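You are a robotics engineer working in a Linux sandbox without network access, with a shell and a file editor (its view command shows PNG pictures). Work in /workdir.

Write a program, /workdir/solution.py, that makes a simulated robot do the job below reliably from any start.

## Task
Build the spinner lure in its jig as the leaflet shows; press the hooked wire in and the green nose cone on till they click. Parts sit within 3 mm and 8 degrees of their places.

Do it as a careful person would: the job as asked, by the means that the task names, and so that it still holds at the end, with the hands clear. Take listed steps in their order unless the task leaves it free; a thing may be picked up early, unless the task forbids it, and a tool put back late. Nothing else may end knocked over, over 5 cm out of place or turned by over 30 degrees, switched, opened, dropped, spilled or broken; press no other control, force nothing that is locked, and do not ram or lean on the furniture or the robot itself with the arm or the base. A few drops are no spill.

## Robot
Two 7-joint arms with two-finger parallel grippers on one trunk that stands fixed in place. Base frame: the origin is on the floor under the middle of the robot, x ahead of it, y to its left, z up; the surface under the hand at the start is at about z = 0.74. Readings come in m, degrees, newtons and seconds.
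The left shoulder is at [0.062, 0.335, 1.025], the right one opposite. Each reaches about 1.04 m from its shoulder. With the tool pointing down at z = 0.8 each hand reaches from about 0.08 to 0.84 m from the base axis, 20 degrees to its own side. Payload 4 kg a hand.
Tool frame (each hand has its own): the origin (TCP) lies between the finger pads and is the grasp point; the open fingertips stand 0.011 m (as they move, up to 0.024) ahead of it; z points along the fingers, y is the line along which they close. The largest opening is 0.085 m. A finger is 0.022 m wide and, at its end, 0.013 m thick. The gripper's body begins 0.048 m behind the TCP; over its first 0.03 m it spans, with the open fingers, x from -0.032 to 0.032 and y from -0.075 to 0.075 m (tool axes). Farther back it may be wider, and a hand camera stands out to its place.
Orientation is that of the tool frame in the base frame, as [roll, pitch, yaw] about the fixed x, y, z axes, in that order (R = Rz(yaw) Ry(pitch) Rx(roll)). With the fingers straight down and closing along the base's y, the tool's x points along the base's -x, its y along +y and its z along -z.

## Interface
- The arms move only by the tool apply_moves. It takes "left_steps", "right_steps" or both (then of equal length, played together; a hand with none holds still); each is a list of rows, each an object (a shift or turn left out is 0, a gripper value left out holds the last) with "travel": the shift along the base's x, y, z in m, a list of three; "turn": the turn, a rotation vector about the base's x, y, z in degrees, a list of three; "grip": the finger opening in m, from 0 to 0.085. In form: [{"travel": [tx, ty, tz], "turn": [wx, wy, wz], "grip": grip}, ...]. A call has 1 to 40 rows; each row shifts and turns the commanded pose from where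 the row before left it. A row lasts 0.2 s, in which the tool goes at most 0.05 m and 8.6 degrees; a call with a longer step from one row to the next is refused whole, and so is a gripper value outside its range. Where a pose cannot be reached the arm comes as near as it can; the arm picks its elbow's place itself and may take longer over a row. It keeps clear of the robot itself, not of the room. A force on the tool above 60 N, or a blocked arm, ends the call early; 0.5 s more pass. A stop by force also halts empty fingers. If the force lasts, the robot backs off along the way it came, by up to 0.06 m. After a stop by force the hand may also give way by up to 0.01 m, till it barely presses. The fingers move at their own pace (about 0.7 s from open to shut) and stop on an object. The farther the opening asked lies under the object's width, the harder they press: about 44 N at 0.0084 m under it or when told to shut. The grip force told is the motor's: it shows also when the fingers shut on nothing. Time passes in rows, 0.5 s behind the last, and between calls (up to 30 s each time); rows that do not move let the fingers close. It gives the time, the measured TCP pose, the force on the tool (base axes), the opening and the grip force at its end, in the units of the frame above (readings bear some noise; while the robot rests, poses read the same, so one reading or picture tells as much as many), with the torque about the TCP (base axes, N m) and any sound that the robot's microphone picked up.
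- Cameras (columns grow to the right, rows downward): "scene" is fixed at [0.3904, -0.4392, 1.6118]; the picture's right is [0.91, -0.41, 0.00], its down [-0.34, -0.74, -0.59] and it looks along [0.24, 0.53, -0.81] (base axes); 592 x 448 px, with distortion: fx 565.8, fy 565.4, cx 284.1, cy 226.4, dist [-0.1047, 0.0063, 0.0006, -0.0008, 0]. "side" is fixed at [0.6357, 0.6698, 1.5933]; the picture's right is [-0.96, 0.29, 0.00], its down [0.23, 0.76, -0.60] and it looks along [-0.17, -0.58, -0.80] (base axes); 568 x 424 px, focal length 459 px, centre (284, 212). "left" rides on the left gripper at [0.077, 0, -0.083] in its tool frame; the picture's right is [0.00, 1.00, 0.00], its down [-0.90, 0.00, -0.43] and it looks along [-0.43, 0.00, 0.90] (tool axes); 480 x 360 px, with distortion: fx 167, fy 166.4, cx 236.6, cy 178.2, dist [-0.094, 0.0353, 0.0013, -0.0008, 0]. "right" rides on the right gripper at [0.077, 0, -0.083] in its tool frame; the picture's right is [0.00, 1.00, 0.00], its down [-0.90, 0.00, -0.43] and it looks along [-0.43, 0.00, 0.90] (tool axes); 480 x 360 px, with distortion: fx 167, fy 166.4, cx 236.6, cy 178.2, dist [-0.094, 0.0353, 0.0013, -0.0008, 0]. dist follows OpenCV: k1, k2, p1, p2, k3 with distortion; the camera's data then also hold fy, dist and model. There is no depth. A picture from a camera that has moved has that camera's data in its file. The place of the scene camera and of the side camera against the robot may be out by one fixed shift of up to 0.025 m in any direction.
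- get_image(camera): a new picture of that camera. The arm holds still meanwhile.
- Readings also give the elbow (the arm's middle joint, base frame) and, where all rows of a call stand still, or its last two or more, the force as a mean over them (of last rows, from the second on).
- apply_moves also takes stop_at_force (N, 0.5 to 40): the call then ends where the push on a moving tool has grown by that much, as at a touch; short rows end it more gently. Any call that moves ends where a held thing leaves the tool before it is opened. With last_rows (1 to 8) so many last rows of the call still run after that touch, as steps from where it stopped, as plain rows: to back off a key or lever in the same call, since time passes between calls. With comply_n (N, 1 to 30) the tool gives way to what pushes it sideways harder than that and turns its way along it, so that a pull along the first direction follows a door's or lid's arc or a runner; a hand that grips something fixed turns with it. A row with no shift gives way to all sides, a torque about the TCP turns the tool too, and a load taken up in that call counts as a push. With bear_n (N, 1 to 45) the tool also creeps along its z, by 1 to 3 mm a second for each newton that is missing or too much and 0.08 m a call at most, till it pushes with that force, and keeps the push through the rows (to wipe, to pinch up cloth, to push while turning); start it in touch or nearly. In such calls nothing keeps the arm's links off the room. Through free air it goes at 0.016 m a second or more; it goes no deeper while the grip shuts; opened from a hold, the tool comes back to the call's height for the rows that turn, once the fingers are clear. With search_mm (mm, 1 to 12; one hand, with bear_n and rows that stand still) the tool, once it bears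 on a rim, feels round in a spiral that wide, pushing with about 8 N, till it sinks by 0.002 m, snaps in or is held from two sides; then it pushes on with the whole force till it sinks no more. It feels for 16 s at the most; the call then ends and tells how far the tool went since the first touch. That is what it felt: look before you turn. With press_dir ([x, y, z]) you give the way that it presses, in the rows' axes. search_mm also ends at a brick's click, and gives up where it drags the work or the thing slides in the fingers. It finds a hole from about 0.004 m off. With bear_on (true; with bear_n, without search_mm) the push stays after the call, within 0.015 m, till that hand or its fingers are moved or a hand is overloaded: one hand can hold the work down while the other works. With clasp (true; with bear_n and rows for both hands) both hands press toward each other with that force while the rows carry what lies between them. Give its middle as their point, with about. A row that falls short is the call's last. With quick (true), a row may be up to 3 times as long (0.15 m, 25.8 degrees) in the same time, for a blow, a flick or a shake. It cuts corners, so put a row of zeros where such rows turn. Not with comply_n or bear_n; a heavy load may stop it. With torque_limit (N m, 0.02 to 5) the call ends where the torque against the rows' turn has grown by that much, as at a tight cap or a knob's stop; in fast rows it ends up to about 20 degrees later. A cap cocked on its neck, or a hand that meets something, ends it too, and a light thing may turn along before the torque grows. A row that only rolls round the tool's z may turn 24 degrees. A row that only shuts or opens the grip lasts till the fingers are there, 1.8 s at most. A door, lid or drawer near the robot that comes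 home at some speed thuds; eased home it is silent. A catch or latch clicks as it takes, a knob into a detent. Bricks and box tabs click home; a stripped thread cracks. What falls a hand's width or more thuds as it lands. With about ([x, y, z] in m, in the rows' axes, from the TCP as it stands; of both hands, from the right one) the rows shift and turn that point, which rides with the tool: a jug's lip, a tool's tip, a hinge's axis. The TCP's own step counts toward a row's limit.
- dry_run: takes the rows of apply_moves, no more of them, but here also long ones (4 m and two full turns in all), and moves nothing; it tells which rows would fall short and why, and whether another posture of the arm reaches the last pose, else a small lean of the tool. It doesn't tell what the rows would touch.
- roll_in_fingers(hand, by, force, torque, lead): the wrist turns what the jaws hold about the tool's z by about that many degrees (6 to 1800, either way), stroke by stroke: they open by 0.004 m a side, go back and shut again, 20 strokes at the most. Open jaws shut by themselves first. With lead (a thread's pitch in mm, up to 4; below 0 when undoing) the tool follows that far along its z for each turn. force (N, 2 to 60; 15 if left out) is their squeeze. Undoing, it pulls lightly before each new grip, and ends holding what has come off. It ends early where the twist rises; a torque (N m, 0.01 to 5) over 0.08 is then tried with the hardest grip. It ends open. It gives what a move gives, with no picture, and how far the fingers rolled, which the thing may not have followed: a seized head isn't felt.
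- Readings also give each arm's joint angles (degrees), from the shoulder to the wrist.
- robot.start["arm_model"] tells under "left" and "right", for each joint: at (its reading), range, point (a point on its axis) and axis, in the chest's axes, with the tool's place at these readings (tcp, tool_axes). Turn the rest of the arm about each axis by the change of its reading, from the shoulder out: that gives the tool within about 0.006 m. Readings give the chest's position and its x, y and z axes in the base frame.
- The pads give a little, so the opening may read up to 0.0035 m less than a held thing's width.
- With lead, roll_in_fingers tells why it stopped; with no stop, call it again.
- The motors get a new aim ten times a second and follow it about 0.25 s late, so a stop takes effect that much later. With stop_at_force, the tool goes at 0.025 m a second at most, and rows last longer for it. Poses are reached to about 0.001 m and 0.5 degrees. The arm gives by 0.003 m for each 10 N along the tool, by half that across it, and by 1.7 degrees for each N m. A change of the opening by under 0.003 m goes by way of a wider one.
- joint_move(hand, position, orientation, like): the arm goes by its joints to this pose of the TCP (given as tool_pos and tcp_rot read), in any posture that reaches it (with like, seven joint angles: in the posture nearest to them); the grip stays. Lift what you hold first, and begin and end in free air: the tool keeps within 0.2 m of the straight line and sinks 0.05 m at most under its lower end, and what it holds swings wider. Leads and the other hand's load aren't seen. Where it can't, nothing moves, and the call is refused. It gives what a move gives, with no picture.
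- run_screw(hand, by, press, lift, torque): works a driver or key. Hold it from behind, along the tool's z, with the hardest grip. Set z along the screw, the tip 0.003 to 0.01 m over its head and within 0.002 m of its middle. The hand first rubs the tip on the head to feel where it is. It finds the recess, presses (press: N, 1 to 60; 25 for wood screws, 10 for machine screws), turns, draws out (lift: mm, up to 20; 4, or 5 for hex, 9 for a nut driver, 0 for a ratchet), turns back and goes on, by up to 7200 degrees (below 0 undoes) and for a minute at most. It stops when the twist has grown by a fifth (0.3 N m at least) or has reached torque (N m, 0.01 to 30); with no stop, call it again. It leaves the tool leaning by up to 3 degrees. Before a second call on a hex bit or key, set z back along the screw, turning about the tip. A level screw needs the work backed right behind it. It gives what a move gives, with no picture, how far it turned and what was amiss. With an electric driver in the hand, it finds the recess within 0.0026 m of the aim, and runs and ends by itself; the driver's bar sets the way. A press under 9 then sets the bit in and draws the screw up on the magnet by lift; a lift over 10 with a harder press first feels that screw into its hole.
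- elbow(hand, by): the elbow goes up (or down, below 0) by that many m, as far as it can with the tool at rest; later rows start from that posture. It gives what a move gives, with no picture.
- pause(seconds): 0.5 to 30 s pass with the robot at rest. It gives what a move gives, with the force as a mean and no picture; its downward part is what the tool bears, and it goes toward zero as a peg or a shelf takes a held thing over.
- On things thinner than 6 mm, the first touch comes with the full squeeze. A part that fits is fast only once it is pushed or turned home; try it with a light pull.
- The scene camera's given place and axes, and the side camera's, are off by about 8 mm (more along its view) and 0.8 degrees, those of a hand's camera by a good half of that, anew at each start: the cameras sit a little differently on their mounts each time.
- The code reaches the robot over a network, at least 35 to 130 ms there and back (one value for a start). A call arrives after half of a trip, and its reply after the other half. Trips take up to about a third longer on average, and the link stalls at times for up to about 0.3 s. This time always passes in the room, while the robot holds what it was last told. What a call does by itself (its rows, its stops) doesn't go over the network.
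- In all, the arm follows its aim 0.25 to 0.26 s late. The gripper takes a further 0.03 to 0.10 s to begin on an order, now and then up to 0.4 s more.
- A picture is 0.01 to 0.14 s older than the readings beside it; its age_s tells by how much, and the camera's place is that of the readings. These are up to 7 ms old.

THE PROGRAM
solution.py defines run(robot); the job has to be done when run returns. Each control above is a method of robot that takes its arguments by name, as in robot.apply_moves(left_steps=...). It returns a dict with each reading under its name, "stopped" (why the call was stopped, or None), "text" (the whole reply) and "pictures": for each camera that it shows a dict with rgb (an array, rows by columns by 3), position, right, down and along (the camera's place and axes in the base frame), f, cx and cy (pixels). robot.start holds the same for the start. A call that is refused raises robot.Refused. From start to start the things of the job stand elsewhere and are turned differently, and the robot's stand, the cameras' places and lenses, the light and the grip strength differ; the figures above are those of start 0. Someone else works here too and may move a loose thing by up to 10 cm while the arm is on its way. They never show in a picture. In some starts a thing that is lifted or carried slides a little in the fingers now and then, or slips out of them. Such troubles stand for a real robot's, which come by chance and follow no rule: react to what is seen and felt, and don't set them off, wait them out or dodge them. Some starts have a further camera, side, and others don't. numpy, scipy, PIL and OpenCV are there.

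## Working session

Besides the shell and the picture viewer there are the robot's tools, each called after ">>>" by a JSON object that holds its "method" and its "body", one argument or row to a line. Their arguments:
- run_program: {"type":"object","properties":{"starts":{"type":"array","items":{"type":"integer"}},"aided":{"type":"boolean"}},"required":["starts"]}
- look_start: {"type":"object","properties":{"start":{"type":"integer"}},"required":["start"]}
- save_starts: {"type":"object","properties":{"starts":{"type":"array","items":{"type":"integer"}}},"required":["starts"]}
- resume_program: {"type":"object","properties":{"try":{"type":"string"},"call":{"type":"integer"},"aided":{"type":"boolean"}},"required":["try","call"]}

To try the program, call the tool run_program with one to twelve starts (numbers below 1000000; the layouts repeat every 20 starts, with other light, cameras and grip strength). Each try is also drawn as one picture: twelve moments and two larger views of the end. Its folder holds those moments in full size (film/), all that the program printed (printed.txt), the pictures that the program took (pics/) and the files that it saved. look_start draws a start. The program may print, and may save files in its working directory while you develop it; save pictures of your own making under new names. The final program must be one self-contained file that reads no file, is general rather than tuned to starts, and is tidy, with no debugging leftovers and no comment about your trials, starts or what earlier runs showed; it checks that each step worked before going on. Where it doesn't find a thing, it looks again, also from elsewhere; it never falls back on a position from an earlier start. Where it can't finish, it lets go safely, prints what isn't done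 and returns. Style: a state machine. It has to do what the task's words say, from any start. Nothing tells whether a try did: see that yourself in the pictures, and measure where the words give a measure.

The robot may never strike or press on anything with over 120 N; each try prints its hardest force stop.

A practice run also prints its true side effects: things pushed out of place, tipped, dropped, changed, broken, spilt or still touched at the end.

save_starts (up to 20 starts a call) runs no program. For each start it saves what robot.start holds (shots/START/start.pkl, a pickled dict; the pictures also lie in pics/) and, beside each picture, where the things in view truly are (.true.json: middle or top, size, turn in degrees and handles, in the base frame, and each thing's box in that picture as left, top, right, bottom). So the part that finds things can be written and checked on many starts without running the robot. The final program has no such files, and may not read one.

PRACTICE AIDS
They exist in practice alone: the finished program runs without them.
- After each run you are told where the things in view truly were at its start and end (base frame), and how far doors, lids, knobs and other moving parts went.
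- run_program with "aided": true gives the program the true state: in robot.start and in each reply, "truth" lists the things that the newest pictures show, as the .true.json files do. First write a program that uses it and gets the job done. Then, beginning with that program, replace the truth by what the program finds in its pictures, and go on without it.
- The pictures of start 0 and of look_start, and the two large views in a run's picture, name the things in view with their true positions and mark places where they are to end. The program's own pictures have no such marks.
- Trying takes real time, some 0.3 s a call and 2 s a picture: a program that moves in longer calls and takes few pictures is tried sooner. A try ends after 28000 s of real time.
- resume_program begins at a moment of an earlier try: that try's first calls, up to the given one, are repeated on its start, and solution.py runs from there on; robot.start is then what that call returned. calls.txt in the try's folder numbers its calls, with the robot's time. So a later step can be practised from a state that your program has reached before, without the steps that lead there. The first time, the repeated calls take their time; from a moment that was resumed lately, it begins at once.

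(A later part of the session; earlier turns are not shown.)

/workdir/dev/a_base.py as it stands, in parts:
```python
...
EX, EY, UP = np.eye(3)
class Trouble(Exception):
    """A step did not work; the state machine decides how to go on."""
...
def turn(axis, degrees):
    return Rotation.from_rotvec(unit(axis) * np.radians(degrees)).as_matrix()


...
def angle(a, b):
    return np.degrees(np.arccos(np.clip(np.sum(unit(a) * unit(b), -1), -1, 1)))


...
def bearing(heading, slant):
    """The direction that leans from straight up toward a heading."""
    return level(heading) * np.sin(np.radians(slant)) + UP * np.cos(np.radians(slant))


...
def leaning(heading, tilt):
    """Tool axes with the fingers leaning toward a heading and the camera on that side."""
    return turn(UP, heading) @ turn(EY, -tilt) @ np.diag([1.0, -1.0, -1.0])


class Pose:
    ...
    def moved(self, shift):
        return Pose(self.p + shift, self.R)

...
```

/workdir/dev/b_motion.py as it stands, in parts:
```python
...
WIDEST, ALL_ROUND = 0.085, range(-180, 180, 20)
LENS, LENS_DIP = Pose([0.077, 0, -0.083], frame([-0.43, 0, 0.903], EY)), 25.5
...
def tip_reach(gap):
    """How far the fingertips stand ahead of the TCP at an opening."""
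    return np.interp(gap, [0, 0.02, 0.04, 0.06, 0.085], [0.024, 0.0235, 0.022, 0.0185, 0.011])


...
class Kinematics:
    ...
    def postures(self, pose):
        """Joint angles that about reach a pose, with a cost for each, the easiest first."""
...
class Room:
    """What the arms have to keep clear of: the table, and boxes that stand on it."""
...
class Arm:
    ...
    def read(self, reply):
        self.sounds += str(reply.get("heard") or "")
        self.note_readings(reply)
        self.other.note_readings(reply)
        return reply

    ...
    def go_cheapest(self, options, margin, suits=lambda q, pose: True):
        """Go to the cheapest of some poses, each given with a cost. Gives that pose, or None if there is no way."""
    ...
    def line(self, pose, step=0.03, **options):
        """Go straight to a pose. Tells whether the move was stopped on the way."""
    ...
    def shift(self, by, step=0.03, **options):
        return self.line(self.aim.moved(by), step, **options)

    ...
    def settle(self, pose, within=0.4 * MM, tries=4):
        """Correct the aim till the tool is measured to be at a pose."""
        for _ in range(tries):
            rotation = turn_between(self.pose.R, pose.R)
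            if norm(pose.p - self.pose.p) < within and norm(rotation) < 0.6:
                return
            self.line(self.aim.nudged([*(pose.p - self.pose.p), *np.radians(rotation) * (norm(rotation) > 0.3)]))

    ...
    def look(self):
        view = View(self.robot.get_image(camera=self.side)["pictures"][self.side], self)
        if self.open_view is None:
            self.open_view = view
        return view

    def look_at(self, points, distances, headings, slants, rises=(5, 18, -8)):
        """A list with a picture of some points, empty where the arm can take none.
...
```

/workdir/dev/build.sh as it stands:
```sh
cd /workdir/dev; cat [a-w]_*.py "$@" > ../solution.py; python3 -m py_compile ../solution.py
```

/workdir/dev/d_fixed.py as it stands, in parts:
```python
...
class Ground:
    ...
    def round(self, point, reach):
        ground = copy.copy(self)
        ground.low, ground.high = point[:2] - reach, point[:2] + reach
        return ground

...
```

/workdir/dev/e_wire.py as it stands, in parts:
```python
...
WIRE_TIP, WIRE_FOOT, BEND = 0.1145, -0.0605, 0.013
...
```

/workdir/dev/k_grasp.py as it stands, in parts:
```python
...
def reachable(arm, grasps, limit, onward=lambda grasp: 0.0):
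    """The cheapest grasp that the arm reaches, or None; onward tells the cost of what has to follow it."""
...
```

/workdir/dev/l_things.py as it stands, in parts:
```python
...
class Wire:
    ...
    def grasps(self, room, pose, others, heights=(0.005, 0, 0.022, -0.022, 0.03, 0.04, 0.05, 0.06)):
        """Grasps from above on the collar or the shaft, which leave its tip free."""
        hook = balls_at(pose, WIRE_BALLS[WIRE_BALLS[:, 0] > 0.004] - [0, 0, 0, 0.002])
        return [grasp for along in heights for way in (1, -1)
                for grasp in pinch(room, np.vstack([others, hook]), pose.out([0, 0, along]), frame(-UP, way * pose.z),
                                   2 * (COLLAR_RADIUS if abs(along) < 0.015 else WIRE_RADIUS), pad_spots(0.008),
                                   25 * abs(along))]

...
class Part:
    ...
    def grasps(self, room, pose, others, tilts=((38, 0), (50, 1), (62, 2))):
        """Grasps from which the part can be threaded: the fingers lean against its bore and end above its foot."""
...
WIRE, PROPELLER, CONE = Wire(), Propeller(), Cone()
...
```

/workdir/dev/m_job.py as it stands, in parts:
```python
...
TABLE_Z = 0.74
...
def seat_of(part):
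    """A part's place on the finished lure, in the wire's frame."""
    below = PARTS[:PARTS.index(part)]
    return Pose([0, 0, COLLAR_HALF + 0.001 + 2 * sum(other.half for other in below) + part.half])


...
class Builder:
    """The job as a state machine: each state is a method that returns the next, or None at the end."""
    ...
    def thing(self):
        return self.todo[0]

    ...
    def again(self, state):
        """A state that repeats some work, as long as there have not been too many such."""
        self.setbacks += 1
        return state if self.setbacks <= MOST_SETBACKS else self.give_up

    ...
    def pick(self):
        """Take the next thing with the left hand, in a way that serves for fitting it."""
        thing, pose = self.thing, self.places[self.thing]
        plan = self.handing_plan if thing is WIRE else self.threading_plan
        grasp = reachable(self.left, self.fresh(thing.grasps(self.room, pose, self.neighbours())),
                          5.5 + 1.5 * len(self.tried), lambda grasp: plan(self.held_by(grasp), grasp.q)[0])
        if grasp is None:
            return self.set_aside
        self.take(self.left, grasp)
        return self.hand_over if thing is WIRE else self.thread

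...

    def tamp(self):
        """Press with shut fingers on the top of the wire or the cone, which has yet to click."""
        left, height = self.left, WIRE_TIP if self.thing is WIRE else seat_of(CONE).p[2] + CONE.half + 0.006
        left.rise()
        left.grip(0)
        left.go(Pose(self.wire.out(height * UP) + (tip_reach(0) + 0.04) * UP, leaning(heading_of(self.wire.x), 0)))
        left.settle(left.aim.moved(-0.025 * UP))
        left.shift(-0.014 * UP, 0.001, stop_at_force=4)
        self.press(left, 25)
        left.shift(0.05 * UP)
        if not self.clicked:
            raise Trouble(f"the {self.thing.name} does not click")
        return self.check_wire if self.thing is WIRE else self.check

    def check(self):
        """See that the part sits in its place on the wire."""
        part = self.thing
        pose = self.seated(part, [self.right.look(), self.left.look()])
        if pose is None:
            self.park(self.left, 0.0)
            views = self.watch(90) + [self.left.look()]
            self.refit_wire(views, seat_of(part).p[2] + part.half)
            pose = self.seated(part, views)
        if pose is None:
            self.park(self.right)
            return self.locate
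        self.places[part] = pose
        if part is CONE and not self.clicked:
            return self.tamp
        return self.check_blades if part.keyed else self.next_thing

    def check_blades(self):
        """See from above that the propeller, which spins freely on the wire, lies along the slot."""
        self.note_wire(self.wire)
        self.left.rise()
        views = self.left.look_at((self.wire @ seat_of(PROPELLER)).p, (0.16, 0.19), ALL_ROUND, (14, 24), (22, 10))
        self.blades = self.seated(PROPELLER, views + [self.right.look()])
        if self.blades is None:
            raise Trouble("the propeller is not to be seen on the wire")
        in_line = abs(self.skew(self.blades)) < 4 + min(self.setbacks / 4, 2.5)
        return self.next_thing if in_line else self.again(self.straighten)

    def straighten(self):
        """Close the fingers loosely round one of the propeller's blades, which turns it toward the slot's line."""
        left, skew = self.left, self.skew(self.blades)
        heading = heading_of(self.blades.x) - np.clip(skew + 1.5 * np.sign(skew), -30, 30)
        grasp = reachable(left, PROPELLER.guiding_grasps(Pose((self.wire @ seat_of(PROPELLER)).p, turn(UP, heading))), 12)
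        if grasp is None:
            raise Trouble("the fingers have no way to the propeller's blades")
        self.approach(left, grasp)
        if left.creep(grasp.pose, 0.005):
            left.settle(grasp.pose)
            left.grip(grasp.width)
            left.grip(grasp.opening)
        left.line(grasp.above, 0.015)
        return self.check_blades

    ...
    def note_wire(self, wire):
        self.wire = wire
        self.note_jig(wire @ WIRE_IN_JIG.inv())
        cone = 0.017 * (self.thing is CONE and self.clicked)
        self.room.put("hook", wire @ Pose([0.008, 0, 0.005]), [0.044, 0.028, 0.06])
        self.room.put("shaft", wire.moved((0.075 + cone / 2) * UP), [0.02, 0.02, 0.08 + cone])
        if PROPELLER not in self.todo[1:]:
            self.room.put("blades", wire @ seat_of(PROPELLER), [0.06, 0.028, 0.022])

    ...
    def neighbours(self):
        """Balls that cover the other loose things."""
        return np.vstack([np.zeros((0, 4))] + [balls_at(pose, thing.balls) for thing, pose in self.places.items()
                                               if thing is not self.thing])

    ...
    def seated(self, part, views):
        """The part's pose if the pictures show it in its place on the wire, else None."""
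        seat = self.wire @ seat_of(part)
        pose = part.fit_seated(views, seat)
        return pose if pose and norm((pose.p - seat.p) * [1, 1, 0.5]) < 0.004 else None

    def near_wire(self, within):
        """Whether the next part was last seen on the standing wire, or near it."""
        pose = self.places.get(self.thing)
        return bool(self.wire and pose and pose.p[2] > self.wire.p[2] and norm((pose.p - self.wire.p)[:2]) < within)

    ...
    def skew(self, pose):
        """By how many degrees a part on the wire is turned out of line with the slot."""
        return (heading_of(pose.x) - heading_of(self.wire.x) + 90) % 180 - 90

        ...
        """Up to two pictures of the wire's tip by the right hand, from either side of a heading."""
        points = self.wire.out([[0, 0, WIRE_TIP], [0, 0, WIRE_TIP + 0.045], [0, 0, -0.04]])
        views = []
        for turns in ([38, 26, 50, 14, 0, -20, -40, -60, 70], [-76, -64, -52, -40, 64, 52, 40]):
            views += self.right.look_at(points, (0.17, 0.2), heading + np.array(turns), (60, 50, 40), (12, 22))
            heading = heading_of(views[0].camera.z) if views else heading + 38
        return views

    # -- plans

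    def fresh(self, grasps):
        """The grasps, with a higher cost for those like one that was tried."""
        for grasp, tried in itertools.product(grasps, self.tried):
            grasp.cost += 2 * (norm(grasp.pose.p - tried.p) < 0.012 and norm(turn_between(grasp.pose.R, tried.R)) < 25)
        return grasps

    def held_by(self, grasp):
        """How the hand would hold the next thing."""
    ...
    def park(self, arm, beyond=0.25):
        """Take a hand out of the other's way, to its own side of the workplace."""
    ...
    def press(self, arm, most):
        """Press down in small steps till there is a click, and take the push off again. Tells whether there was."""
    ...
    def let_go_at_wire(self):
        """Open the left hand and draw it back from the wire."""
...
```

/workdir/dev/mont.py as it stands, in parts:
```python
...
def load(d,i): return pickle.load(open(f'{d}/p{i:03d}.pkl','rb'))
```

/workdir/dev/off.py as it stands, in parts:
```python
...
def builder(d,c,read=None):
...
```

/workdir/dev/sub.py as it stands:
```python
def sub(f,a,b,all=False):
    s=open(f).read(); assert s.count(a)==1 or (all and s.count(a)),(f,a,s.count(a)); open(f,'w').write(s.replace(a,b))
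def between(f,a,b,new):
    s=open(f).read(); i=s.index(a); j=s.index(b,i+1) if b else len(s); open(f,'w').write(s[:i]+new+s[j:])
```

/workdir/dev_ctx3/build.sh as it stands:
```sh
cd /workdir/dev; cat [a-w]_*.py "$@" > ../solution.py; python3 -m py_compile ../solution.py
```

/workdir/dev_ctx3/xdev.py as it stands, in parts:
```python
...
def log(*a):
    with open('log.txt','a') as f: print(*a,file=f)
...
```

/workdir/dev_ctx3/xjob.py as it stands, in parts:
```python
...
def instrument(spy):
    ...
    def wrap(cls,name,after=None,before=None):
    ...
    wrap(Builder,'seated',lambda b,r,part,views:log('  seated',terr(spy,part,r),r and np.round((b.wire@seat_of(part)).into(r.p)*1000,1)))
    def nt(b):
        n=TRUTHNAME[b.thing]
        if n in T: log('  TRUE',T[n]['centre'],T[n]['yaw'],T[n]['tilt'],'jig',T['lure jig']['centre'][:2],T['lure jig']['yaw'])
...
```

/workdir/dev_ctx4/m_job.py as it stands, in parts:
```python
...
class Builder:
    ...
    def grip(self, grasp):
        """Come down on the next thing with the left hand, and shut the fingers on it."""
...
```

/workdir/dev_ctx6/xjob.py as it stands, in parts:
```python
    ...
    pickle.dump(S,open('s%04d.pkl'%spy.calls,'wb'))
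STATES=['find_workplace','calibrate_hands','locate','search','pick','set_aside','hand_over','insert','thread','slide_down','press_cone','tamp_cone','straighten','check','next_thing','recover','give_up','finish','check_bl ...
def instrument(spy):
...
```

View /tmp/m.png

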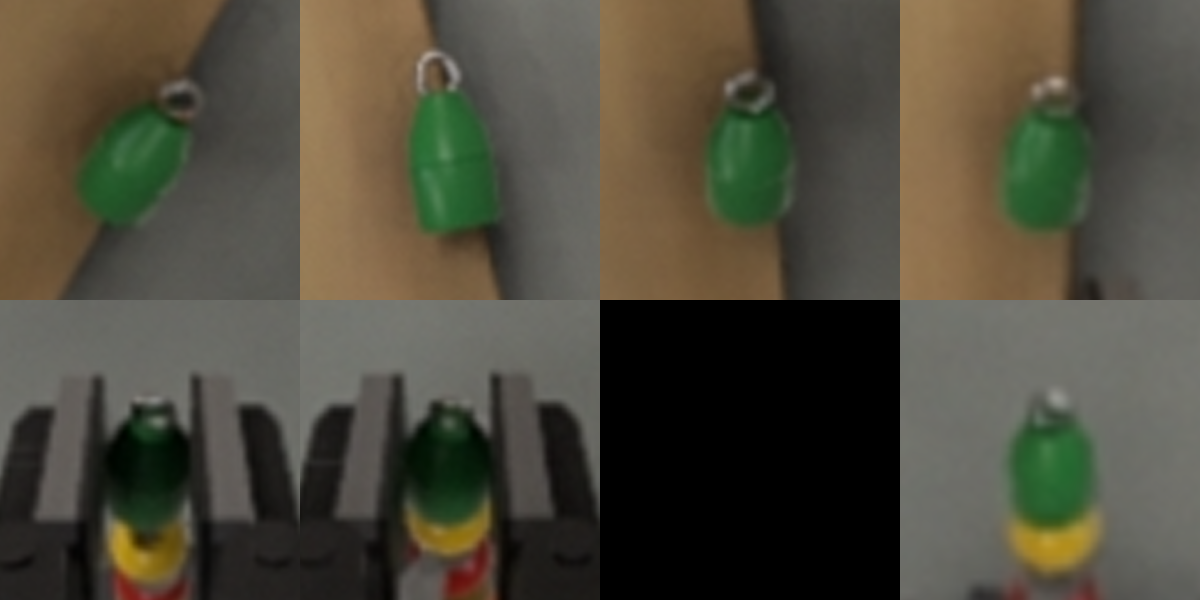

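```bash
cd /workdir/dev; cat > /tmp/e.py <<'E'
exec(open('/workdir/dev/sub.py').read())
f='m_job.py'
sub(f,'''        thing, pose = self.thing, self.places[self.thing]
        plan = self.handing_plan if thing is WIRE else self.threading_plan
        grasp = reachable(self.left, self.fresh(thing.grasps(self.room, pose, self.neighbours())),
''','''        thing, pose = self.thing, self.places[self.thing]
        if thing is CONE and angle(pose.z, UP) > 15 and len(self.laid) < 3:
            return self.set_aside
        plan = self.handing_plan if thing is WIRE else self.threading_plan
        room = Room(TABLE_Z) if self.near_wire(0.008) else self.room
        grasp = reachable(self.left, self.fresh(thing.grasps(room, pose, self.neighbours())),
''')
between(f,'    def tamp(self):','    def check(self):','''    def tamp(self):
        """Press with the right hand's shut fingers on the top of the wire or the cone, which has yet to click."""
        right, height = self.right, WIRE_TIP if self.thing is WIRE else seat_of(CONE).p[2] + CONE.half + 0.006
        over = self.wire.out(height * UP) + (tip_reach(0) + 0.04) * UP
        self.park(self.left)
        right.grip(0)
        if right.go_cheapest([(0, Pose(over, leaning(heading, 0))) for heading in ALL_ROUND], 0.008) is None:
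            raise Trouble(f"the right hand does not get over the {self.thing.name}")
        right.settle(right.aim.moved(-0.025 * UP))
        right.shift(-0.014 * UP, 0.001, stop_at_force=4)
        self.press(right, 25)
        right.shift(0.05 * UP)
        self.park(right)
        if not self.clicked:
            raise Trouble(f"the {self.thing.name} does not click")
        return self.check_wire if self.thing is WIRE else self.check

''')
between(f,'''        if part is CONE and not self.clicked:
            return self.tamp''','    def straighten(self):','''        self.note_wire(self.wire)
        if part is CONE and not self.clicked:
            return self.check_eye
        return self.check_blades if part.keyed else self.next_thing

    def check_eye(self):
        """See whether the cone, which is on the wire and has yet to click, has its eye along the slot."""
        self.places[CONE] = self.seen_from_above(CONE, (0, 10), (32, 20, 5))
        return self.again(self.tamp if abs(self.skew(self.places[CONE])) < 5.5 else self.pick)

    def check_blades(self):
        """See that the propeller, which spins freely on the wire, lies along the slot."""
        self.blades = self.seen_from_above(PROPELLER, (14, 24), (22, 10))
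        in_line = abs(self.skew(self.blades)) < 4 + min(self.setbacks / 4, 2.5)
        return self.next_thing if in_line else self.again(self.straighten)

''')
sub(f,'''        cone = 0.017 * (self.thing is CONE and self.clicked)''','''        cone = 0.017 * (self.thing is CONE and self.near_wire(0.008))''')
sub(f,'''    # -- plans
''','''    def seen_from_above(self, part, slants, rises):
        """The pose of a part on the wire, measured from over it."""
        self.left.rise()
        views = self.left.look_at((self.wire @ seat_of(part)).p, (0.16, 0.19), ALL_ROUND, slants, rises)
        pose = self.seated(part, views + [self.right.look()])
        if pose is None:
            raise Trouble(f"the {part.name} is not to be seen on the wire")
        return pose

    # -- plans
''')
sub('xjob.py',"'finish','check_blades']","'finish','check_blades','check_eye']")
E
python3 /tmp/e.py; grep -n "def check(self)" -A22 m_job.py
cat > /tmp/a.py <<'E'
exec(open('/workdir/dev/off.py').read())
import glob
for d in sorted(glob.glob('/workdir/runs/032_start*')):
    d=os.path.basename(d)
    S=sorted(glob.glob('/workdir/runs/'+d+'/s0*.pkl'))
    b,T=builder(d,int(S[-1][-8:-4]))
    out=[]
    for arm,sl in ((b.left,(0,10)),(b.right,(0,10))):
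        n=0
        for dist in (0.14,0.16,0.19):
          for slant in (0,10,20):
            c=0
            for heading in ALL_ROUND:
              for rise in (32,20,5):
                axes = leaning(heading, slant + LENS_DIP - rise)
                eye = (b.wire@seat_of(CONE)).p + dist * bearing(heading + 180, slant)
                tool = Pose(eye - axes @ arm.lens.p, axes)
                c+=len(arm.kin.postures(tool)[1])>0
            out.append(c)
    print(d,np.round(b.wire.p,2),out)
E
python3 /tmp/a.py
```

```text
302:    def check(self):
303-        """See that the part sits in its place on the wire."""
304-        part = self.thing
305-        pose = self.seated(part, [self.right.look(), self.left.look()])
306-        if pose is None:
307-            self.park(self.left, 0.0)
308-            views = self.watch(90) + [self.left.look()]
309-            self.refit_wire(views, seat_of(part).p[2] + part.half)
310-            pose = self.seated(part, views)
311-        if pose is None:
312-            self.park(self.right)
313-            return self.locate
314-        self.places[part] = pose
315-        self.note_wire(self.wire)
316-        if part is CONE and not self.clicked:
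317-            return self.check_eye
318-        return self.check_blades if part.keyed else self.next_thing
319-
320-    def check_eye(self):
321-        """See whether the cone, which is on the wire and has yet to click, has its eye along the slot."""
322-        self.places[CONE] = self.seen_from_above(CONE, (0, 10), (32, 20, 5))
323-        return self.again(self.tamp if abs(self.skew(self.places[CONE])) < 5.5 else self.pick)
324-
032_start107 [ 0.51 -0.15  0.82] [27, 27, 27, 25, 25, 25, 22, 24, 24, 54, 51, 45, 54, 49, 43, 52, 46, 39]
032_start114 [ 0.41 -0.25  0.82] [24, 26, 27, 21, 24, 25, 17, 22, 22, 54, 51, 47, 54, 52, 46, 54, 54, 46]
032_start116 [ 0.36 -0.2   0.82] [42, 33, 33, 37, 33, 30, 35, 30, 27, 54, 51, 46, 54, 51, 46, 54, 53, 47]Traceback (most recent call last):
  File "/tmp/a.py", line 6, in <module>
    b,T=builder(d,int(S[-1][-8:-4]))
        ~~~~~~~^^^^^^^^^^^^^^^^^^^^^
  File "<string>", line 77, in builder
FileNotFoundError: [Errno 2] No such file or directory: '/workdir/runs/032_start117/start.pkl'
```

```bash
cd /workdir/dev; cat > /tmp/e.py <<'E'
exec(open('/workdir/dev/sub.py').read())
f='m_job.py'
sub(f,'''        self.left.rise()
        views = self.left.look_at((self.wire @ seat_of(part)).p, (0.16, 0.19), ALL_ROUND, slants, rises)
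        pose = self.seated(part, views + [self.right.look()])
''','''        wanted = (self.wire @ seat_of(part)).p, (0.16, 0.19), ALL_ROUND, slants, rises
        self.left.rise()
        views = self.left.look_at(*wanted) + [self.right.look()]
        if len(views) < 2:
            self.park(self.left)
            views += self.right.look_at(*wanted)
            self.park(self.right)
        pose = self.seated(part, views)
''')
sub('xjob.py',"    def nt(b):","    wrap(Builder,'check_eye',lambda b,r:log('  eye ->',r.__name__))\n    def nt(b):")
E
python3 /tmp/e.py
cat > xinj2.py <<'E'
def INJECT(spy,wrap):
    n=int(os.getcwd().split('start')[-1]) if 'start' in os.getcwd() else 0; done=[]; kind=n%4
    def drop(b):
        if not done and b.thing is CONE:
            done.append(1); log('  INJECT drop'); a=b.left
            a.line(Pose(a.load.p,turn(a.pose.y,-25))@a.aim.moved(-a.load.p)); a.grip(0.03); a.grip(0)
    if kind==0: wrap(Builder,'thread',None,drop)
    else:
        pc=Builder.press_cone
        def press_cone(b):
            if done: return pc(b)
            done.append(1); by={1:-50,2:22,3:0}[kind]; log('  INJECT skew',by); a=b.left; c=a.load
            if by:
                a.line(Pose(c.p,turn(UP,by))@a.aim.moved(-c.p)); b.press(a,18)
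            b.let_go_at_wire(); return b.check
        Builder.press_cone=press_cone
    nt=Builder.next_thing
    def next_thing(b):
        r=nt(b)
        if b.todo: b.todo[:]=[CONE]
        return r
    Builder.next_thing=next_thing
    Builder.check_blades=lambda b:b.next_thing
E
sh build.sh xdev.py xjob.py xinj2.py
```

```text
(no output)
```

>>> {"method": "run_program", "body": {
  "starts": [137,157,128,130,131,136,138,139],
  "aided": true
}}

```text
start 137: the program ran to its end; ended at 262 s after 154 calls; force stops 0; side effects: none; picture: runs/033_start137/film.png
truly, at the start (base frame, m): lure skirt middle [0.661, 0.038, 0.762], turned -82.0 degrees; brass lure body middle [0.409, -0.104, 0.754], turned 129.0 degrees; red bead middle [0.481, -0.026, 0.756], turned -138.0 degrees; lure propeller middle [0.362, 0.057, 0.747], turned 163.0 degrees; yellow bead middle [0.595, 0.251, 0.746], turned -179.0 degrees; hooked wire middle [0.464, 0.042, 0.75], turned -59.0 degrees; nose cone middle [0.652, 0.092, 0.763], turned -112.0 degrees; lure jig middle [0.51, -0.315, 0.766], turned -90.0 degrees; lure parts board middle [0.552, 0.057, 0.761], turned -84.0 degrees; lure leaflet middle [0.848, -0.066, 0.873], turned -80.0 degrees
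truly, at the end (base frame, m): lure skirt middle [0.661, 0.038, 0.762], turned -82.0 degrees; brass lure body middle [0.409, -0.104, 0.754], turned 129.0 degrees; red bead middle [0.481, -0.026, 0.756], turned -138.0 degrees; lure propeller middle [0.362, 0.057, 0.747], turned 163.0 degrees; yellow bead middle [0.595, 0.251, 0.746], turned -179.0 degrees; hooked wire middle [0.511, -0.311, 0.843], turned -88.0 degrees; nose cone middle [0.511, -0.3, 0.935], turned -123.0 degrees; yellow beaded hook middle [0.427, -0.608, 0.756], turned -82.0 degrees; blue beaded hook middle [0.513, -0.625, 0.756], turned -96.0 degrees; yellow rig braid middle [0.441, -0.713, 0.75]; blue rig braid middle [0.521, -0.728, 0.75]; rig parts board middle [0.52, -0.725, 0.747], turned -90.0 degrees; red beaded hook middle [0.609, -0.612, 0.756], turned -76.0 degrees; yellow lead weight middle [0.446, -0.797, 0.757], turned -104.0 degrees; red rig braid middle [0.608, -0.719, 0.75]; lure jig middle [0.511, -0.313, 0.766], turned -88.0 degrees
The hooked wire is in place.
The nose cone is in place.
The lure is built.

start 157: the program ran to its end; ended at 267 s after 167 calls; force stops 0; side effects: none; picture: runs/033_start157/film.png
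truly, at the start (base frame, m): lure skirt middle [0.661, 0.038, 0.762], turned -82.0 degrees; brass lure body middle [0.409, -0.104, 0.754], turned 129.0 degrees; red bead middle [0.481, -0.026, 0.756], turned -138.0 degrees; lure propeller middle [0.362, 0.057, 0.747], turned 163.0 degrees; yellow bead middle [0.595, 0.251, 0.746], turned -179.0 degrees; hooked wire middle [0.464, 0.042, 0.75], turned -59.0 degrees; nose cone middle [0.652, 0.092, 0.763], turned -112.0 degrees; lure jig middle [0.51, -0.315, 0.766], turned -90.0 degrees; lure parts board middle [0.552, 0.057, 0.761], turned -84.0 degrees
truly, at the end (base frame, m): lure skirt middle [0.661, 0.038, 0.762], turned -82.0 degrees; brass lure body middle [0.409, -0.104, 0.754], turned 129.0 degrees; red bead middle [0.481, -0.026, 0.756], turned -138.0 degrees; lure propeller middle [0.362, 0.057, 0.747], turned 163.0 degrees; yellow bead middle [0.595, 0.251, 0.746], turned -179.0 degrees; hooked wire middle [0.512, -0.31, 0.843], turned -87.0 degrees; nose cone middle [0.512, -0.299, 0.935], turned -116.0 degrees; yellow beaded hook middle [0.427, -0.608, 0.756], turned -82.0 degrees; blue beaded hook middle [0.513, -0.625, 0.756], turned -96.0 degrees; yellow rig braid middle [0.441, -0.713, 0.75]; blue rig braid middle [0.521, -0.728, 0.75]; rig parts board middle [0.52, -0.725, 0.747], turned -90.0 degrees; red beaded hook middle [0.609, -0.612, 0.756], turned -76.0 degrees; yellow lead weight middle [0.446, -0.797, 0.757], turned -104.0 degrees; red rig braid middle [0.608, -0.719, 0.75]; lure jig middle [0.512, -0.312, 0.766], turned -87.0 degrees
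The hooked wire is in place.
The nose cone is in place.
The lure is built.

start 128: the program ran to its end; ended at 732 s after 371 calls; force stops 0; side effects: lure nose on the floor; picture: runs/033_start128/film.png
truly, at the start (base frame, m): lure skirt middle [0.34, 0.19, 0.753], turned 151.0 degrees; brass lure body middle [0.405, 0.428, 0.754], turned 18.0 degrees; red bead middle [0.616, 0.301, 0.747], turned -142.0 degrees; lure propeller middle [0.353, 0.235, 0.749], turned 14.0 degrees; yellow bead middle [0.45, 0.363, 0.755], turned 30.0 degrees; hooked wire middle [0.35, 0.143, 0.747], turned -26.0 degrees; nose cone middle [0.329, 0.378, 0.754], turned 136.0 degrees; lure jig middle [0.46, -0.115, 0.766], turned -90.0 degrees; lure parts board middle [0.47, 0.245, 0.761], turned -90.0 degrees
truly, at the end (base frame, m): lure skirt middle [0.34, 0.19, 0.753], turned 150.0 degrees; brass lure body middle [0.405, 0.428, 0.754], turned 18.0 degrees; red bead middle [0.616, 0.301, 0.747], turned -142.0 degrees; lure propeller middle [0.353, 0.235, 0.749], turned 14.0 degrees; yellow bead middle [0.45, 0.363, 0.755], turned 30.0 degrees; hooked wire middle [0.46, -0.113, 0.843], turned -90.0 degrees; nose cone middle [-0.216, 0.713, 0.008], turned 51.0 degrees; yellow beaded hook middle [0.377, -0.408, 0.756], turned -82.0 degrees; blue beaded hook middle [0.462, -0.425, 0.756], turned -96.0 degrees; yellow rig braid middle [0.391, -0.513, 0.75]; red beaded hook middle [0.559, -0.412, 0.756], turned -76.0 degrees; blue rig braid middle [0.471, -0.528, 0.75]; rig parts board middle [0.47, -0.525, 0.747], turned -90.0 degrees; yellow lead weight middle [0.396, -0.597, 0.757], turned -104.0 degrees; red rig braid middle [0.558, -0.519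, 0.75]; lure jig middle [0.46, -0.115, 0.766], turned -90.0 degrees
Setback: the hooked wire has left the left hand.
The hooked wire is in place.
Setback: the nose cone has left the left hand.
Setback: the left arm was stopped: stopped (left hand): the held thing left the tool; the commanded pose is now the measured one.
Setback: the nose cone is not to be seen.
Setback: the nose cone is not to be seen.
Setback: the nose cone is not to be seen.
Setback: the nose cone is not to be seen.
Not done: fitting the nose cone.

start 130: the program ran to its end; ended at 271 s after 152 calls; force stops 0; side effects: none; picture: runs/033_start130/film.png
truly, at the start (base frame, m): lure skirt middle [0.663, 0.026, 0.753], turned -14.0 degrees; brass lure body middle [0.521, 0.086, 0.763], turned -129.0 degrees; red bead middle [0.368, 0.216, 0.747], turned 113.0 degrees; lure propeller middle [0.47, 0.125, 0.756], turned -8.0 degrees; yellow bead middle [0.623, 0.046, 0.755], turned -93.0 degrees; hooked wire middle [0.676, 0.301, 0.746], turned -34.0 degrees; nose cone middle [0.667, 0.174, 0.754], turned -54.0 degrees; lure jig middle [0.51, -0.215, 0.766], turned -90.0 degrees; lure parts board middle [0.52, 0.145, 0.761], turned -90.0 degrees; yellow beaded hook middle [0.427, -0.508, 0.756], turned -82.0 degrees; blue beaded hook middle [0.512, -0.525, 0.756], turned -96.0 degrees; red beaded hook middle [0.609, -0.512, 0.756], turned -76.0 degrees; lure leaflet middle [0.851, -0.034, 0.873], turned -104.0 degrees
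truly, at the end (base frame, m): lure skirt middle [0.663, 0.026, 0.753], turned -14.0 degrees; brass lure body middle [0.521, 0.086, 0.763], turned -129.0 degrees; red bead middle [0.368, 0.216, 0.747], turned 113.0 degrees; lure propeller middle [0.47, 0.125, 0.756], turned -8.0 degrees; yellow bead middle [0.623, 0.046, 0.755], turned -93.0 degrees; hooked wire middle [0.511, -0.212, 0.843], turned -90.0 degrees; nose cone middle [0.511, -0.201, 0.935], turned -67.0 degrees; yellow beaded hook middle [0.427, -0.508, 0.756], turned -82.0 degrees; blue beaded hook middle [0.512, -0.525, 0.756], turned -96.0 degrees; yellow rig braid middle [0.441, -0.613, 0.75]; rig parts board middle [0.52, -0.625, 0.747], turned -90.0 degrees; red beaded hook middle [0.609, -0.512, 0.756], turned -76.0 degrees; yellow lead weight middle [0.446, -0.697, 0.757], turned -104.0 degrees; red rig braid middle [0.608, -0.619, 0.75]; lure jig middle [0.511, -0.214, 0.766], turned -89.0 degrees; blue lead weight middle [0.52, -0.722, 0.757], turned -80.0 degrees
The hooked wire is in place.
The nose cone is in place.
The lure is built.

start 131: the program ran to its end; ended at 307 s after 180 calls; force stops 0; side effects: none; picture: runs/033_start131/film.png
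truly, at the start (base frame, m): lure skirt middle [0.593, 0.202, 0.753], turned -178.0 degrees; brass lure body middle [0.28, 0.266, 0.754], turned 154.0 degrees; red bead middle [0.351, 0.178, 0.757], turned 11.0 degrees; lure propeller middle [0.52, 0.124, 0.756], turned 168.0 degrees; yellow bead middle [0.522, -0.028, 0.748], turned 69.0 degrees; hooked wire middle [0.408, -0.016, 0.748], turned 111.0 degrees; nose cone middle [0.391, 0.055, 0.763], turned 36.0 degrees; lure jig middle [0.41, -0.215, 0.766], turned -90.0 degrees; lure leaflet middle [0.758, 0.029, 0.873], turned -79.0 degrees; lure parts board middle [0.42, 0.145, 0.761], turned -90.0 degrees
truly, at the end (base frame, m): lure skirt middle [0.593, 0.202, 0.753], turned -178.0 degrees; brass lure body middle [0.28, 0.266, 0.754], turned 154.0 degrees; red bead middle [0.351, 0.179, 0.757], turned 10.0 degrees; lure propeller middle [0.52, 0.124, 0.756], turned 168.0 degrees; yellow bead middle [0.522, -0.028, 0.748], turned 69.0 degrees; hooked wire middle [0.41, -0.213, 0.843], turned -91.0 degrees; nose cone middle [0.41, -0.202, 0.935], turned 90.0 degrees; blue beaded hook middle [0.412, -0.526, 0.756], turned -96.0 degrees; yellow beaded hook middle [0.327, -0.508, 0.756], turned -82.0 degrees; red beaded hook middle [0.509, -0.512, 0.756], turned -76.0 degrees; yellow rig braid middle [0.341, -0.613, 0.75]; blue rig braid middle [0.421, -0.628, 0.75]; rig parts board middle [0.42, -0.625, 0.747], turned -90.0 degrees; yellow lead weight middle [0.346, -0.697, 0.757], turned -104.0 degrees; lure jig middle [0.41, -0.215, 0.766], turned -90.0 degrees; lure parts board middle [0.42, 0.146, 0.761], turned -90.0 degrees
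The hooked wire is in place.
The nose cone is in place.
The lure is built.

start 136: the program ran to its end; ended at 554 s after 294 calls; force stops 0; side effects: none; picture: runs/033_start136/film.png
truly, at the start (base frame, m): lure skirt middle [0.226, 0.252, 0.753], turned -114.0 degrees; brass lure body middle [0.51, 0.001, 0.754], turned 39.0 degrees; red bead middle [0.274, 0.326, 0.747], turned 94.0 degrees; lure propeller middle [0.52, 0.059, 0.747], turned 76.0 degrees; yellow bead middle [0.349, 0.033, 0.755], turned -65.0 degrees; hooked wire middle [0.252, 0.052, 0.75], turned 105.0 degrees; nose cone middle [0.383, 0.008, 0.763], turned -135.0 degrees; lure jig middle [0.36, -0.215, 0.766], turned -90.0 degrees; red beaded hook middle [0.459, -0.512, 0.756], turned -76.0 degrees; blue beaded hook middle [0.362, -0.526, 0.756], turned -96.0 degrees; red rig braid middle [0.458, -0.619, 0.75]; yellow beaded hook middle [0.277, -0.508, 0.756], turned -82.0 degrees; rig parts board middle [0.37, -0.625, 0.747], turned -90.0 degrees; blue rig braid middle [0.37, -0.628, 0.75]; lure parts board middle [0.37, 0.145, 0.761], turned -90.0 degrees; yellow rig braid middle [0.29, -0.613, 0.75]
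truly, at the end (base frame, m): lure skirt middle [0.226, 0.252, 0.753], turned -114.0 degrees; brass lure body middle [0.51, 0.001, 0.754], turned 39.0 degrees; red bead middle [0.274, 0.326, 0.747], turned 94.0 degrees; lure propeller middle [0.52, 0.059, 0.747], turned 76.0 degrees; yellow bead middle [0.349, 0.033, 0.755], turned -65.0 degrees; hooked wire middle [0.36, -0.213, 0.843], turned -89.0 degrees; nose cone middle [0.36, -0.202, 0.935], turned -90.0 degrees; blue beaded hook middle [0.362, -0.526, 0.756], turned -96.0 degrees; red beaded hook middle [0.459, -0.512, 0.756], turned -76.0 degrees; yellow beaded hook middle [0.277, -0.508, 0.756], turned -82.0 degrees; blue rig braid middle [0.37, -0.628, 0.75]; rig parts board middle [0.37, -0.625, 0.747], turned -90.0 degrees; red rig braid middle [0.458, -0.619, 0.75]; yellow rig braid middle [0.29, -0.613, 0.75]; yellow lead weight middle [0.296, -0.697, 0.757], turned -104.0 degrees; lure jig middle [0.36, -0.215, 0.766], turned -90.0 degrees
The hooked wire is in place.
Setback: the nose cone has left the left hand.
The nose cone is in place.
The lure is built.

start 138: the program ran to its end; ended at 282 s after 161 calls; force stops 0; side effects: none; picture: runs/033_start138/film.png
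truly, at the start (base frame, m): lure skirt middle [0.449, -0.081, 0.762], turned 48.0 degrees; brass lure body middle [0.553, -0.156, 0.754], turned 135.0 degrees; red bead middle [0.588, -0.104, 0.749], turned 80.0 degrees; lure propeller middle [0.562, 0.196, 0.756], turned 152.0 degrees; yellow bead middle [0.498, 0.006, 0.755], turned -82.0 degrees; hooked wire middle [0.647, 0.158, 0.743], turned 164.0 degrees; nose cone middle [0.499, 0.09, 0.763], turned 146.0 degrees; lure jig middle [0.51, -0.315, 0.766], turned -90.0 degrees; lure leaflet middle [0.782, -0.276, 0.873], turned -107.0 degrees; lure parts board middle [0.459, 0.038, 0.761], turned -90.0 degrees; yellow beaded hook middle [0.427, -0.608, 0.756], turned -82.0 degrees; blue beaded hook middle [0.513, -0.625, 0.756], turned -96.0 degrees; red beaded hook middle [0.609, -0.612, 0.756], turned -76.0 degrees; yellow rig braid middle [0.441, -0.713, 0.75]; rig parts board middle [0.52, -0.725, 0.747], turned -90.0 degrees; blue rig braid middle [0.521, -0.728, 0.75]
truly, at the end (base frame, m): lure skirt middle [0.449, -0.081, 0.762], turned 48.0 degrees; brass lure body middle [0.553, -0.156, 0.754], turned 135.0 degrees; red bead middle [0.588, -0.104, 0.749], turned 80.0 degrees; lure propeller middle [0.562, 0.196, 0.756], turned 152.0 degrees; yellow bead middle [0.498, 0.006, 0.755], turned -82.0 degrees; hooked wire middle [0.51, -0.313, 0.843], turned -90.0 degrees; nose cone middle [0.51, -0.302, 0.935], turned 110.0 degrees; yellow beaded hook middle [0.427, -0.608, 0.756], turned -82.0 degrees; blue beaded hook middle [0.513, -0.625, 0.756], turned -96.0 degrees; yellow rig braid middle [0.441, -0.713, 0.75]; blue rig braid middle [0.521, -0.728, 0.75]; rig parts board middle [0.52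, -0.725, 0.747], turned -90.0 degrees; red beaded hook middle [0.609, -0.612, 0.756], turned -76.0 degrees; yellow lead weight middle [0.446, -0.797, 0.757], turned -104.0 degrees; lure parts board middle [0.459, 0.038, 0.761], turned -90.0 degrees; red rig braid middle [0.608, -0.719, 0.75]
The hooked wire is in place.
The nose cone is in place.
The lure is built.

start 139: the program ran to its end; ended at 330 s after 180 calls; force stops 0; side effects: none; picture: runs/033_start139/film.png
truly, at the start (base frame, m): lure skirt middle [0.404, -0.03, 0.753], turned 84.0 degrees; brass lure body middle [0.489, 0.201, 0.763], turned 36.0 degrees; red bead middle [0.554, 0.159, 0.747], turned 45.0 degrees; lure propeller middle [0.624, 0.205, 0.747], turned -1.0 degrees; yellow bead middle [0.425, 0.021, 0.755], turned -152.0 degrees; hooked wire middle [0.315, 0.063, 0.749], turned 164.0 degrees; nose cone middle [0.256, 0.078, 0.754], turned 146.0 degrees; lure parts board middle [0.42, 0.145, 0.761], turned -90.0 degrees; lure jig middle [0.41, -0.215, 0.766], turned -90.0 degrees; lure leaflet middle [0.765, -0.039, 0.873], turned -95.0 degrees; red beaded hook middle [0.509, -0.512, 0.756], turned -76.0 degrees; blue beaded hook middle [0.412, -0.526, 0.756], turned -96.0 degrees; yellow beaded hook middle [0.327, -0.508, 0.756], turned -82.0 degrees
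truly, at the end (base frame, m): lure skirt middle [0.404, -0.03, 0.753], turned 84.0 degrees; brass lure body middle [0.489, 0.201, 0.763], turned 36.0 degrees; red bead middle [0.554, 0.159, 0.747], turned 45.0 degrees; lure propeller middle [0.624, 0.205, 0.747], turned -1.0 degrees; yellow bead middle [0.425, 0.021, 0.755], turned -152.0 degrees; hooked wire middle [0.411, -0.212, 0.843], turned -90.0 degrees; nose cone middle [0.411, -0.201, 0.935], turned -88.0 degrees; blue beaded hook middle [0.412, -0.526, 0.756], turned -96.0 degrees; yellow beaded hook middle [0.327, -0.508, 0.756], turned -82.0 degrees; red beaded hook middle [0.509, -0.512, 0.756], turned -76.0 degrees; yellow rig braid middle [0.341, -0.613, 0.75]; blue rig braid middle [0.421, -0.628, 0.75]; rig parts board middle [0.42, -0.625, 0.747], turned -90.0 degrees; yellow lead weight middle [0.346, -0.697, 0.757], turned -104.0 degrees; lure jig middle [0.411, -0.214, 0.766], turned -89.0 degrees; lure parts board middle [0.42, 0.145, 0.761], turned -90.0 degrees
The hooked wire is in place.
The nose cone is in place.
The lure is built.
```

```bash
cd /workdir/runs; for s in 128 136; do echo == $s; awk '/locate:nose cone/{f=1} f' 033_start$s/log.txt | cut -c1-150 | sed 's/ cpu[0-9]*//' | head -60; done; for s in 137 131; do echo == $s; awk '/press_cone/{f=1} f' 033_start$s/log.txt | cut -c1-150 | sed 's/ cpu[0-9]*//' | head -30; done
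```

```text
== 128
locate:nose cone c133 p29 t284
  at [-0.  -0.3 -0.5] tilt 0/0 yaw 2 pick
pick:nose cone c139 p31 t301
  grasp l cost 0.0 open 31/15 head 138 tilt 38 [-5.1 -0.  17.1]
  gap 14.6 [ 0.6 -0.1  0. ]
  INJECT drop
  gap 0.2 [ 0.5 -0.9 -0.1]
thread:nose cone c156 p32 t328
  !! the nose cone has left the left hand
recover:nose cone c165 p32 t344
check:nose cone c167 p32 t350
    unseen nose cone
  seated None None None
  shaft 3 [ 1.5 -0.1  0. ] dir 0.5 tilt 0.0 roll -0
    unseen nose cone
  seated None None None
locate:nose cone c179 p37 t367
  at [ 142.9 -428.9  207.8] tilt 0/90 yaw 60 search
search:nose cone c184 p39 t376
  places(3) nose None
  places(5) nose [-0.2  2.4  2.2] tilt 66/90 yaw -9
locate:nose cone c206 p47 t417
  at [-1.6  3.2 -1.8] tilt 84/90 yaw -4 pick
pick:nose cone c216 p50 t443
set_aside:nose cone c216 p50 t443
  grasp l cost 2.9 open 31/15 head 120 tilt 45 [-8.   0.  20.3]
  gap 14.8 [ 0.6 -0.2 -0.1]
  !! the left arm was stopped: stopped (left hand): the held thing left the tool; the commanded pose is now the measured one
recover:nose cone c234 p51 t479
locate:nose cone c237 p51 t489
  at [ 575.9 -426.   835.8] tilt 67/90 yaw -44 search
search:nose cone c242 p53 t501
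  places(3) nose None
  places(5) nose None
    no view left [0.67  0.125 0.74 ] [-180 -160 -140]
  places(13) nose None
  !! the nose cone is not to be seen
recover:nose cone c279 p69 t576
locate:nose cone c279 p69 t576
  at None search
search:nose cone c279 p69 t576
  places(5) nose None
    no view left [0.671 0.126 0.74 ] [-180 -160 -140]
  places(13) nose None
  !! the nose cone is not to be seen
recover:nose cone c308 p82 t628
locate:nose cone c308 p82 t628
  at None search
search:nose cone c308 p82 t628
  places(5) nose None
    no view left [0.67  0.125 0.74 ] [-180 -160 -140]
  places(13) nose None
  !! the nose cone is not to be seen
recover:nose cone c337 p95 t680
locate:nose cone c337 p95 t680
  at None search
search:nose cone c337 p95 t680
  places(5) nose None
    no view left [0.67  0.125 0.74 ] [-180 -160 -140]
  places(13) nose None
== 136
locate:nose cone c97 p21 t212
  at [-0.4 -0.5 -0.5] tilt 0/0 yaw -1 pick
pick:nose cone c105 p23 t224
  grasp l cost 0.1 open 31/15 head -151 tilt 38 [-5.3  0.  17.3]
  gap 14.4 [-1.1  0.1  0.4]
  INJECT drop
  gap 0.2 [-0.1 -0.2  0.1]
thread:nose cone c120 p24 t246
  !! the nose cone has left the left hand
recover:nose cone c127 p24 t255
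check:nose cone c129 p24 t262
    unseen nose cone
  seated None None None
  shaft 3 [ 0.3 -0.2  0. ] dir -0.9 tilt 0.0 roll -0
    unseen nose cone
  seated None None None
locate:nose cone c146 p29 t291
  at [ -45.8 -224.7  199.2] tilt 0/90 yaw -31 search
search:nose cone c151 p31 t301
  places(3) nose [-0.6  3.2 -4.7] tilt 89/90 yaw 1
locate:nose cone c164 p34 t332
  at [-2.7 -1.5 -0.4] tilt 84/90 yaw 8 pick
pick:nose cone c173 p37 t349
set_aside:nose cone c173 p37 t349
  grasp l cost 2.3 open 30/14 head 30 tilt 45 [ 7.   0.  20.3]
  gap 14.7 [-0.8 -0.8 -1.1]
    l stop  short 5.6 F [-0.1  1.1  1. ] load [429.5  35.4 766.5] 
  laid [12.5 21.4 10.5] tilt 9/98 yaw -60 lean 9
locate:nose cone c196 p38 t392
  at [12.5 21.4 10.5] tilt 9/98 yaw -60 search
search:nose cone c202 p40 t401
  places(3) nose [2.2 1.3 1.5] tilt 109/98 yaw -2
locate:nose cone c209 p43 t421
  at [ 2.6  1.5 -0.1] tilt 95/98 yaw 17 pick
pick:nose cone c220 p46 t434
set_aside:nose cone c220 p46 t434
  grasp l cost 3.7 open 31/15 head 30 tilt 55 [-8.  -0.2 19.6]
  gap 14.8 [-0.6  0.1 -0.2]
  laid [-1.2 -5.4  2.2] tilt 16/0 yaw -16 lean 16
locate:nose cone c244 p47 t482
  at [-0.3  0.4 -0.5] tilt 0/0 yaw 2 pick
pick:nose cone c250 p49 t489
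  grasp l cost 0.1 open 31/15 head -120 tilt 38 [-5.3  0.  17.3]
  gap 14.9 [-0.9 -0.2  0.3]
thread:nose cone c261 p50 t508
  shaft 3 [ 0.2 -0.7  0. ] dir -0.8 tilt 0.0 roll -0
  load(3) [-0.1 -0.   0.1] tilt 0/0 yaw 1 moved [ 0.9 -0.   0. ] [ 0. -0. -0.] gap 14.9
    felt [ 360.2 -202.2  932.9] [0.4 0.8 0. ] ('stopped in row 1 (left hand): it sank and bears again, or is held from two sides; the commanded pose i
press_cone:nose cone c278 p53 t534
  skew 0.1 true -91.0 -90.0
    l  snap short 4.6 F [-1.6  3.5  8.7] load [ 359.9 -202.2  931.9] 
  pressed True [ 359.9 -202.2  931.8] 25.8
check:nose cone c289 p54 t544
  seated [-0.6 -0.4 -0.1] tilt 0/0 yaw 1 skew 1.0 true -90.0 [-0.3 -0.7  1.4]
  TRUE [0.36, -0.202, 0.935] -90.0 0 jig [0.36, -0.215] -90.0
next_thing:nose cone c291 p56 t544
finish: c293 p56 t549
END t554 calls 294 pics 56 {'get_image': (56, 60), 'joint_move': (121, 326), 'apply_moves': (117, 164)}
== 137
== 131
```

View /workdir/runs/033_start128/film.png

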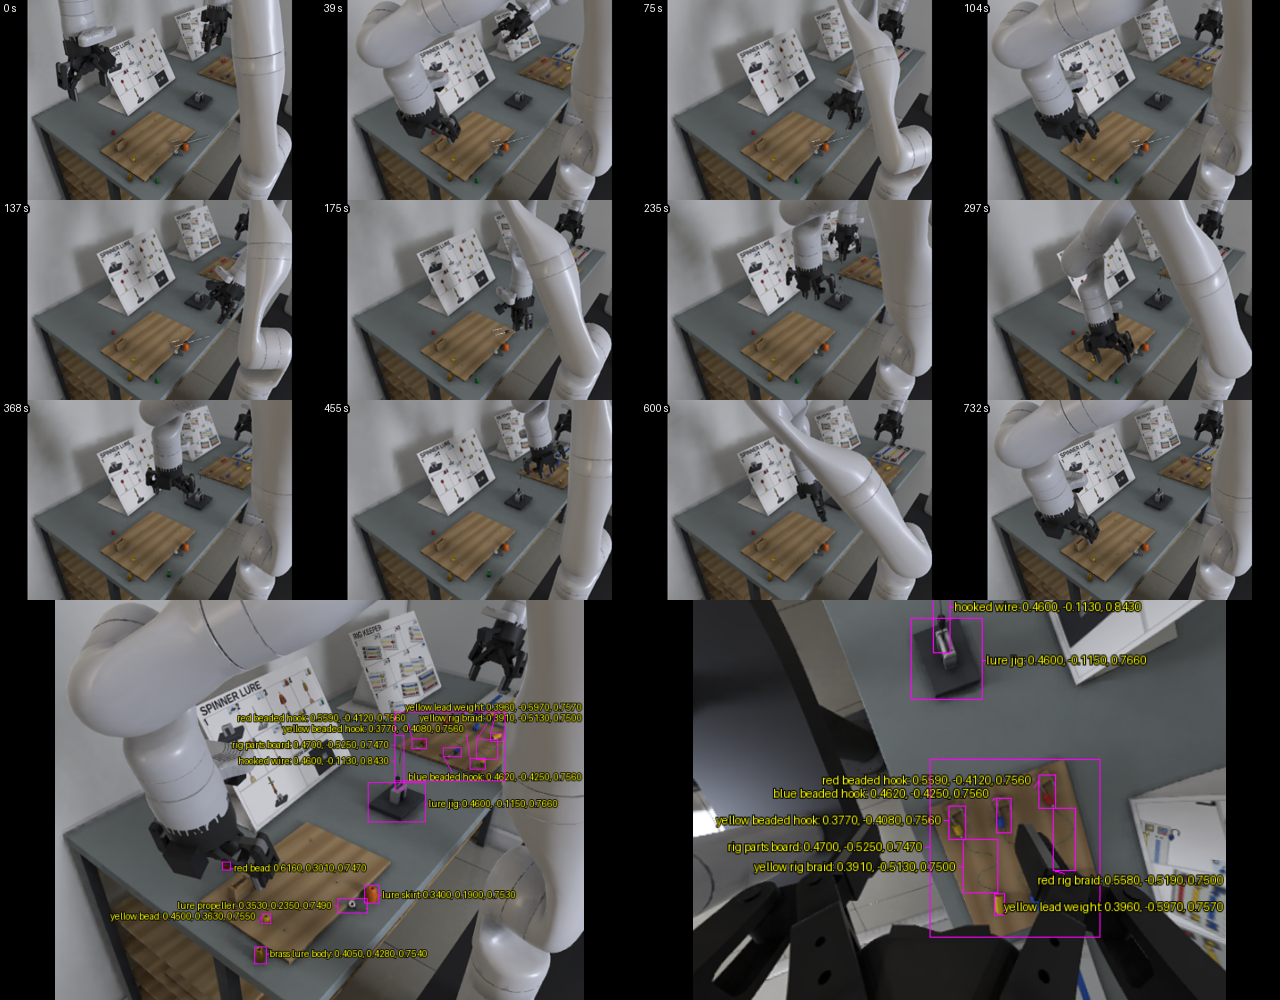

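```bash
cd /workdir/dev; sed -i 's/; b.press(a,18)//' xinj2.py; sh build.sh xdev.py xjob.py xinj2.py; cd ../runs; for s in 131; do echo == $s; awk '/INJECT/{f=1} f' 033_start$s/log.txt | cut -c1-150 | sed 's/ cpu[0-9]*//' | head -30; done
```

```text
== 131
  INJECT skew 0
check:nose cone c146 p27 t259
  seated [-0.9 -0.1  0.1] tilt 0/0 yaw -2 skew -2.5 true 90.0 [-0.9 -0.4  2.6]
check_eye:nose cone c148 p29 t259
  seated [-0.5  0.4 -0.1] tilt 0/0 yaw 2 skew 1.5 true 90.0 [-1.4 -0.   2.4]
  eye -> tamp
tamp:nose cone c152 p31 t263
  gap 0.0 [-0.4  0.6  0.4]
    r  snap short 4.0 F [-1.8 -0.5  9.5] load None 
  pressed True [ 411.3 -202.6  866.4] 17.8
check:nose cone c169 p31 t291
    unseen nose cone
  seated None None None
  shaft 3 [ 0.4 -1.2 -0. ] dir 1.2 tilt 0.0 roll 0
  seated [ 0.1  0.3 -0.2] tilt 0/0 yaw 0 skew 0.0 true 90.0 [-1.5 -0.2  1.3]
  TRUE [0.41, -0.202, 0.935] 90.0 0 jig [0.41, -0.215] -90.0
next_thing:nose cone c178 p36 t301
finish: c179 p36 t304
END t307 calls 180 pics 36 {'get_image': (36, 39), 'joint_move': (64, 197), 'apply_moves': (80, 101)}
```

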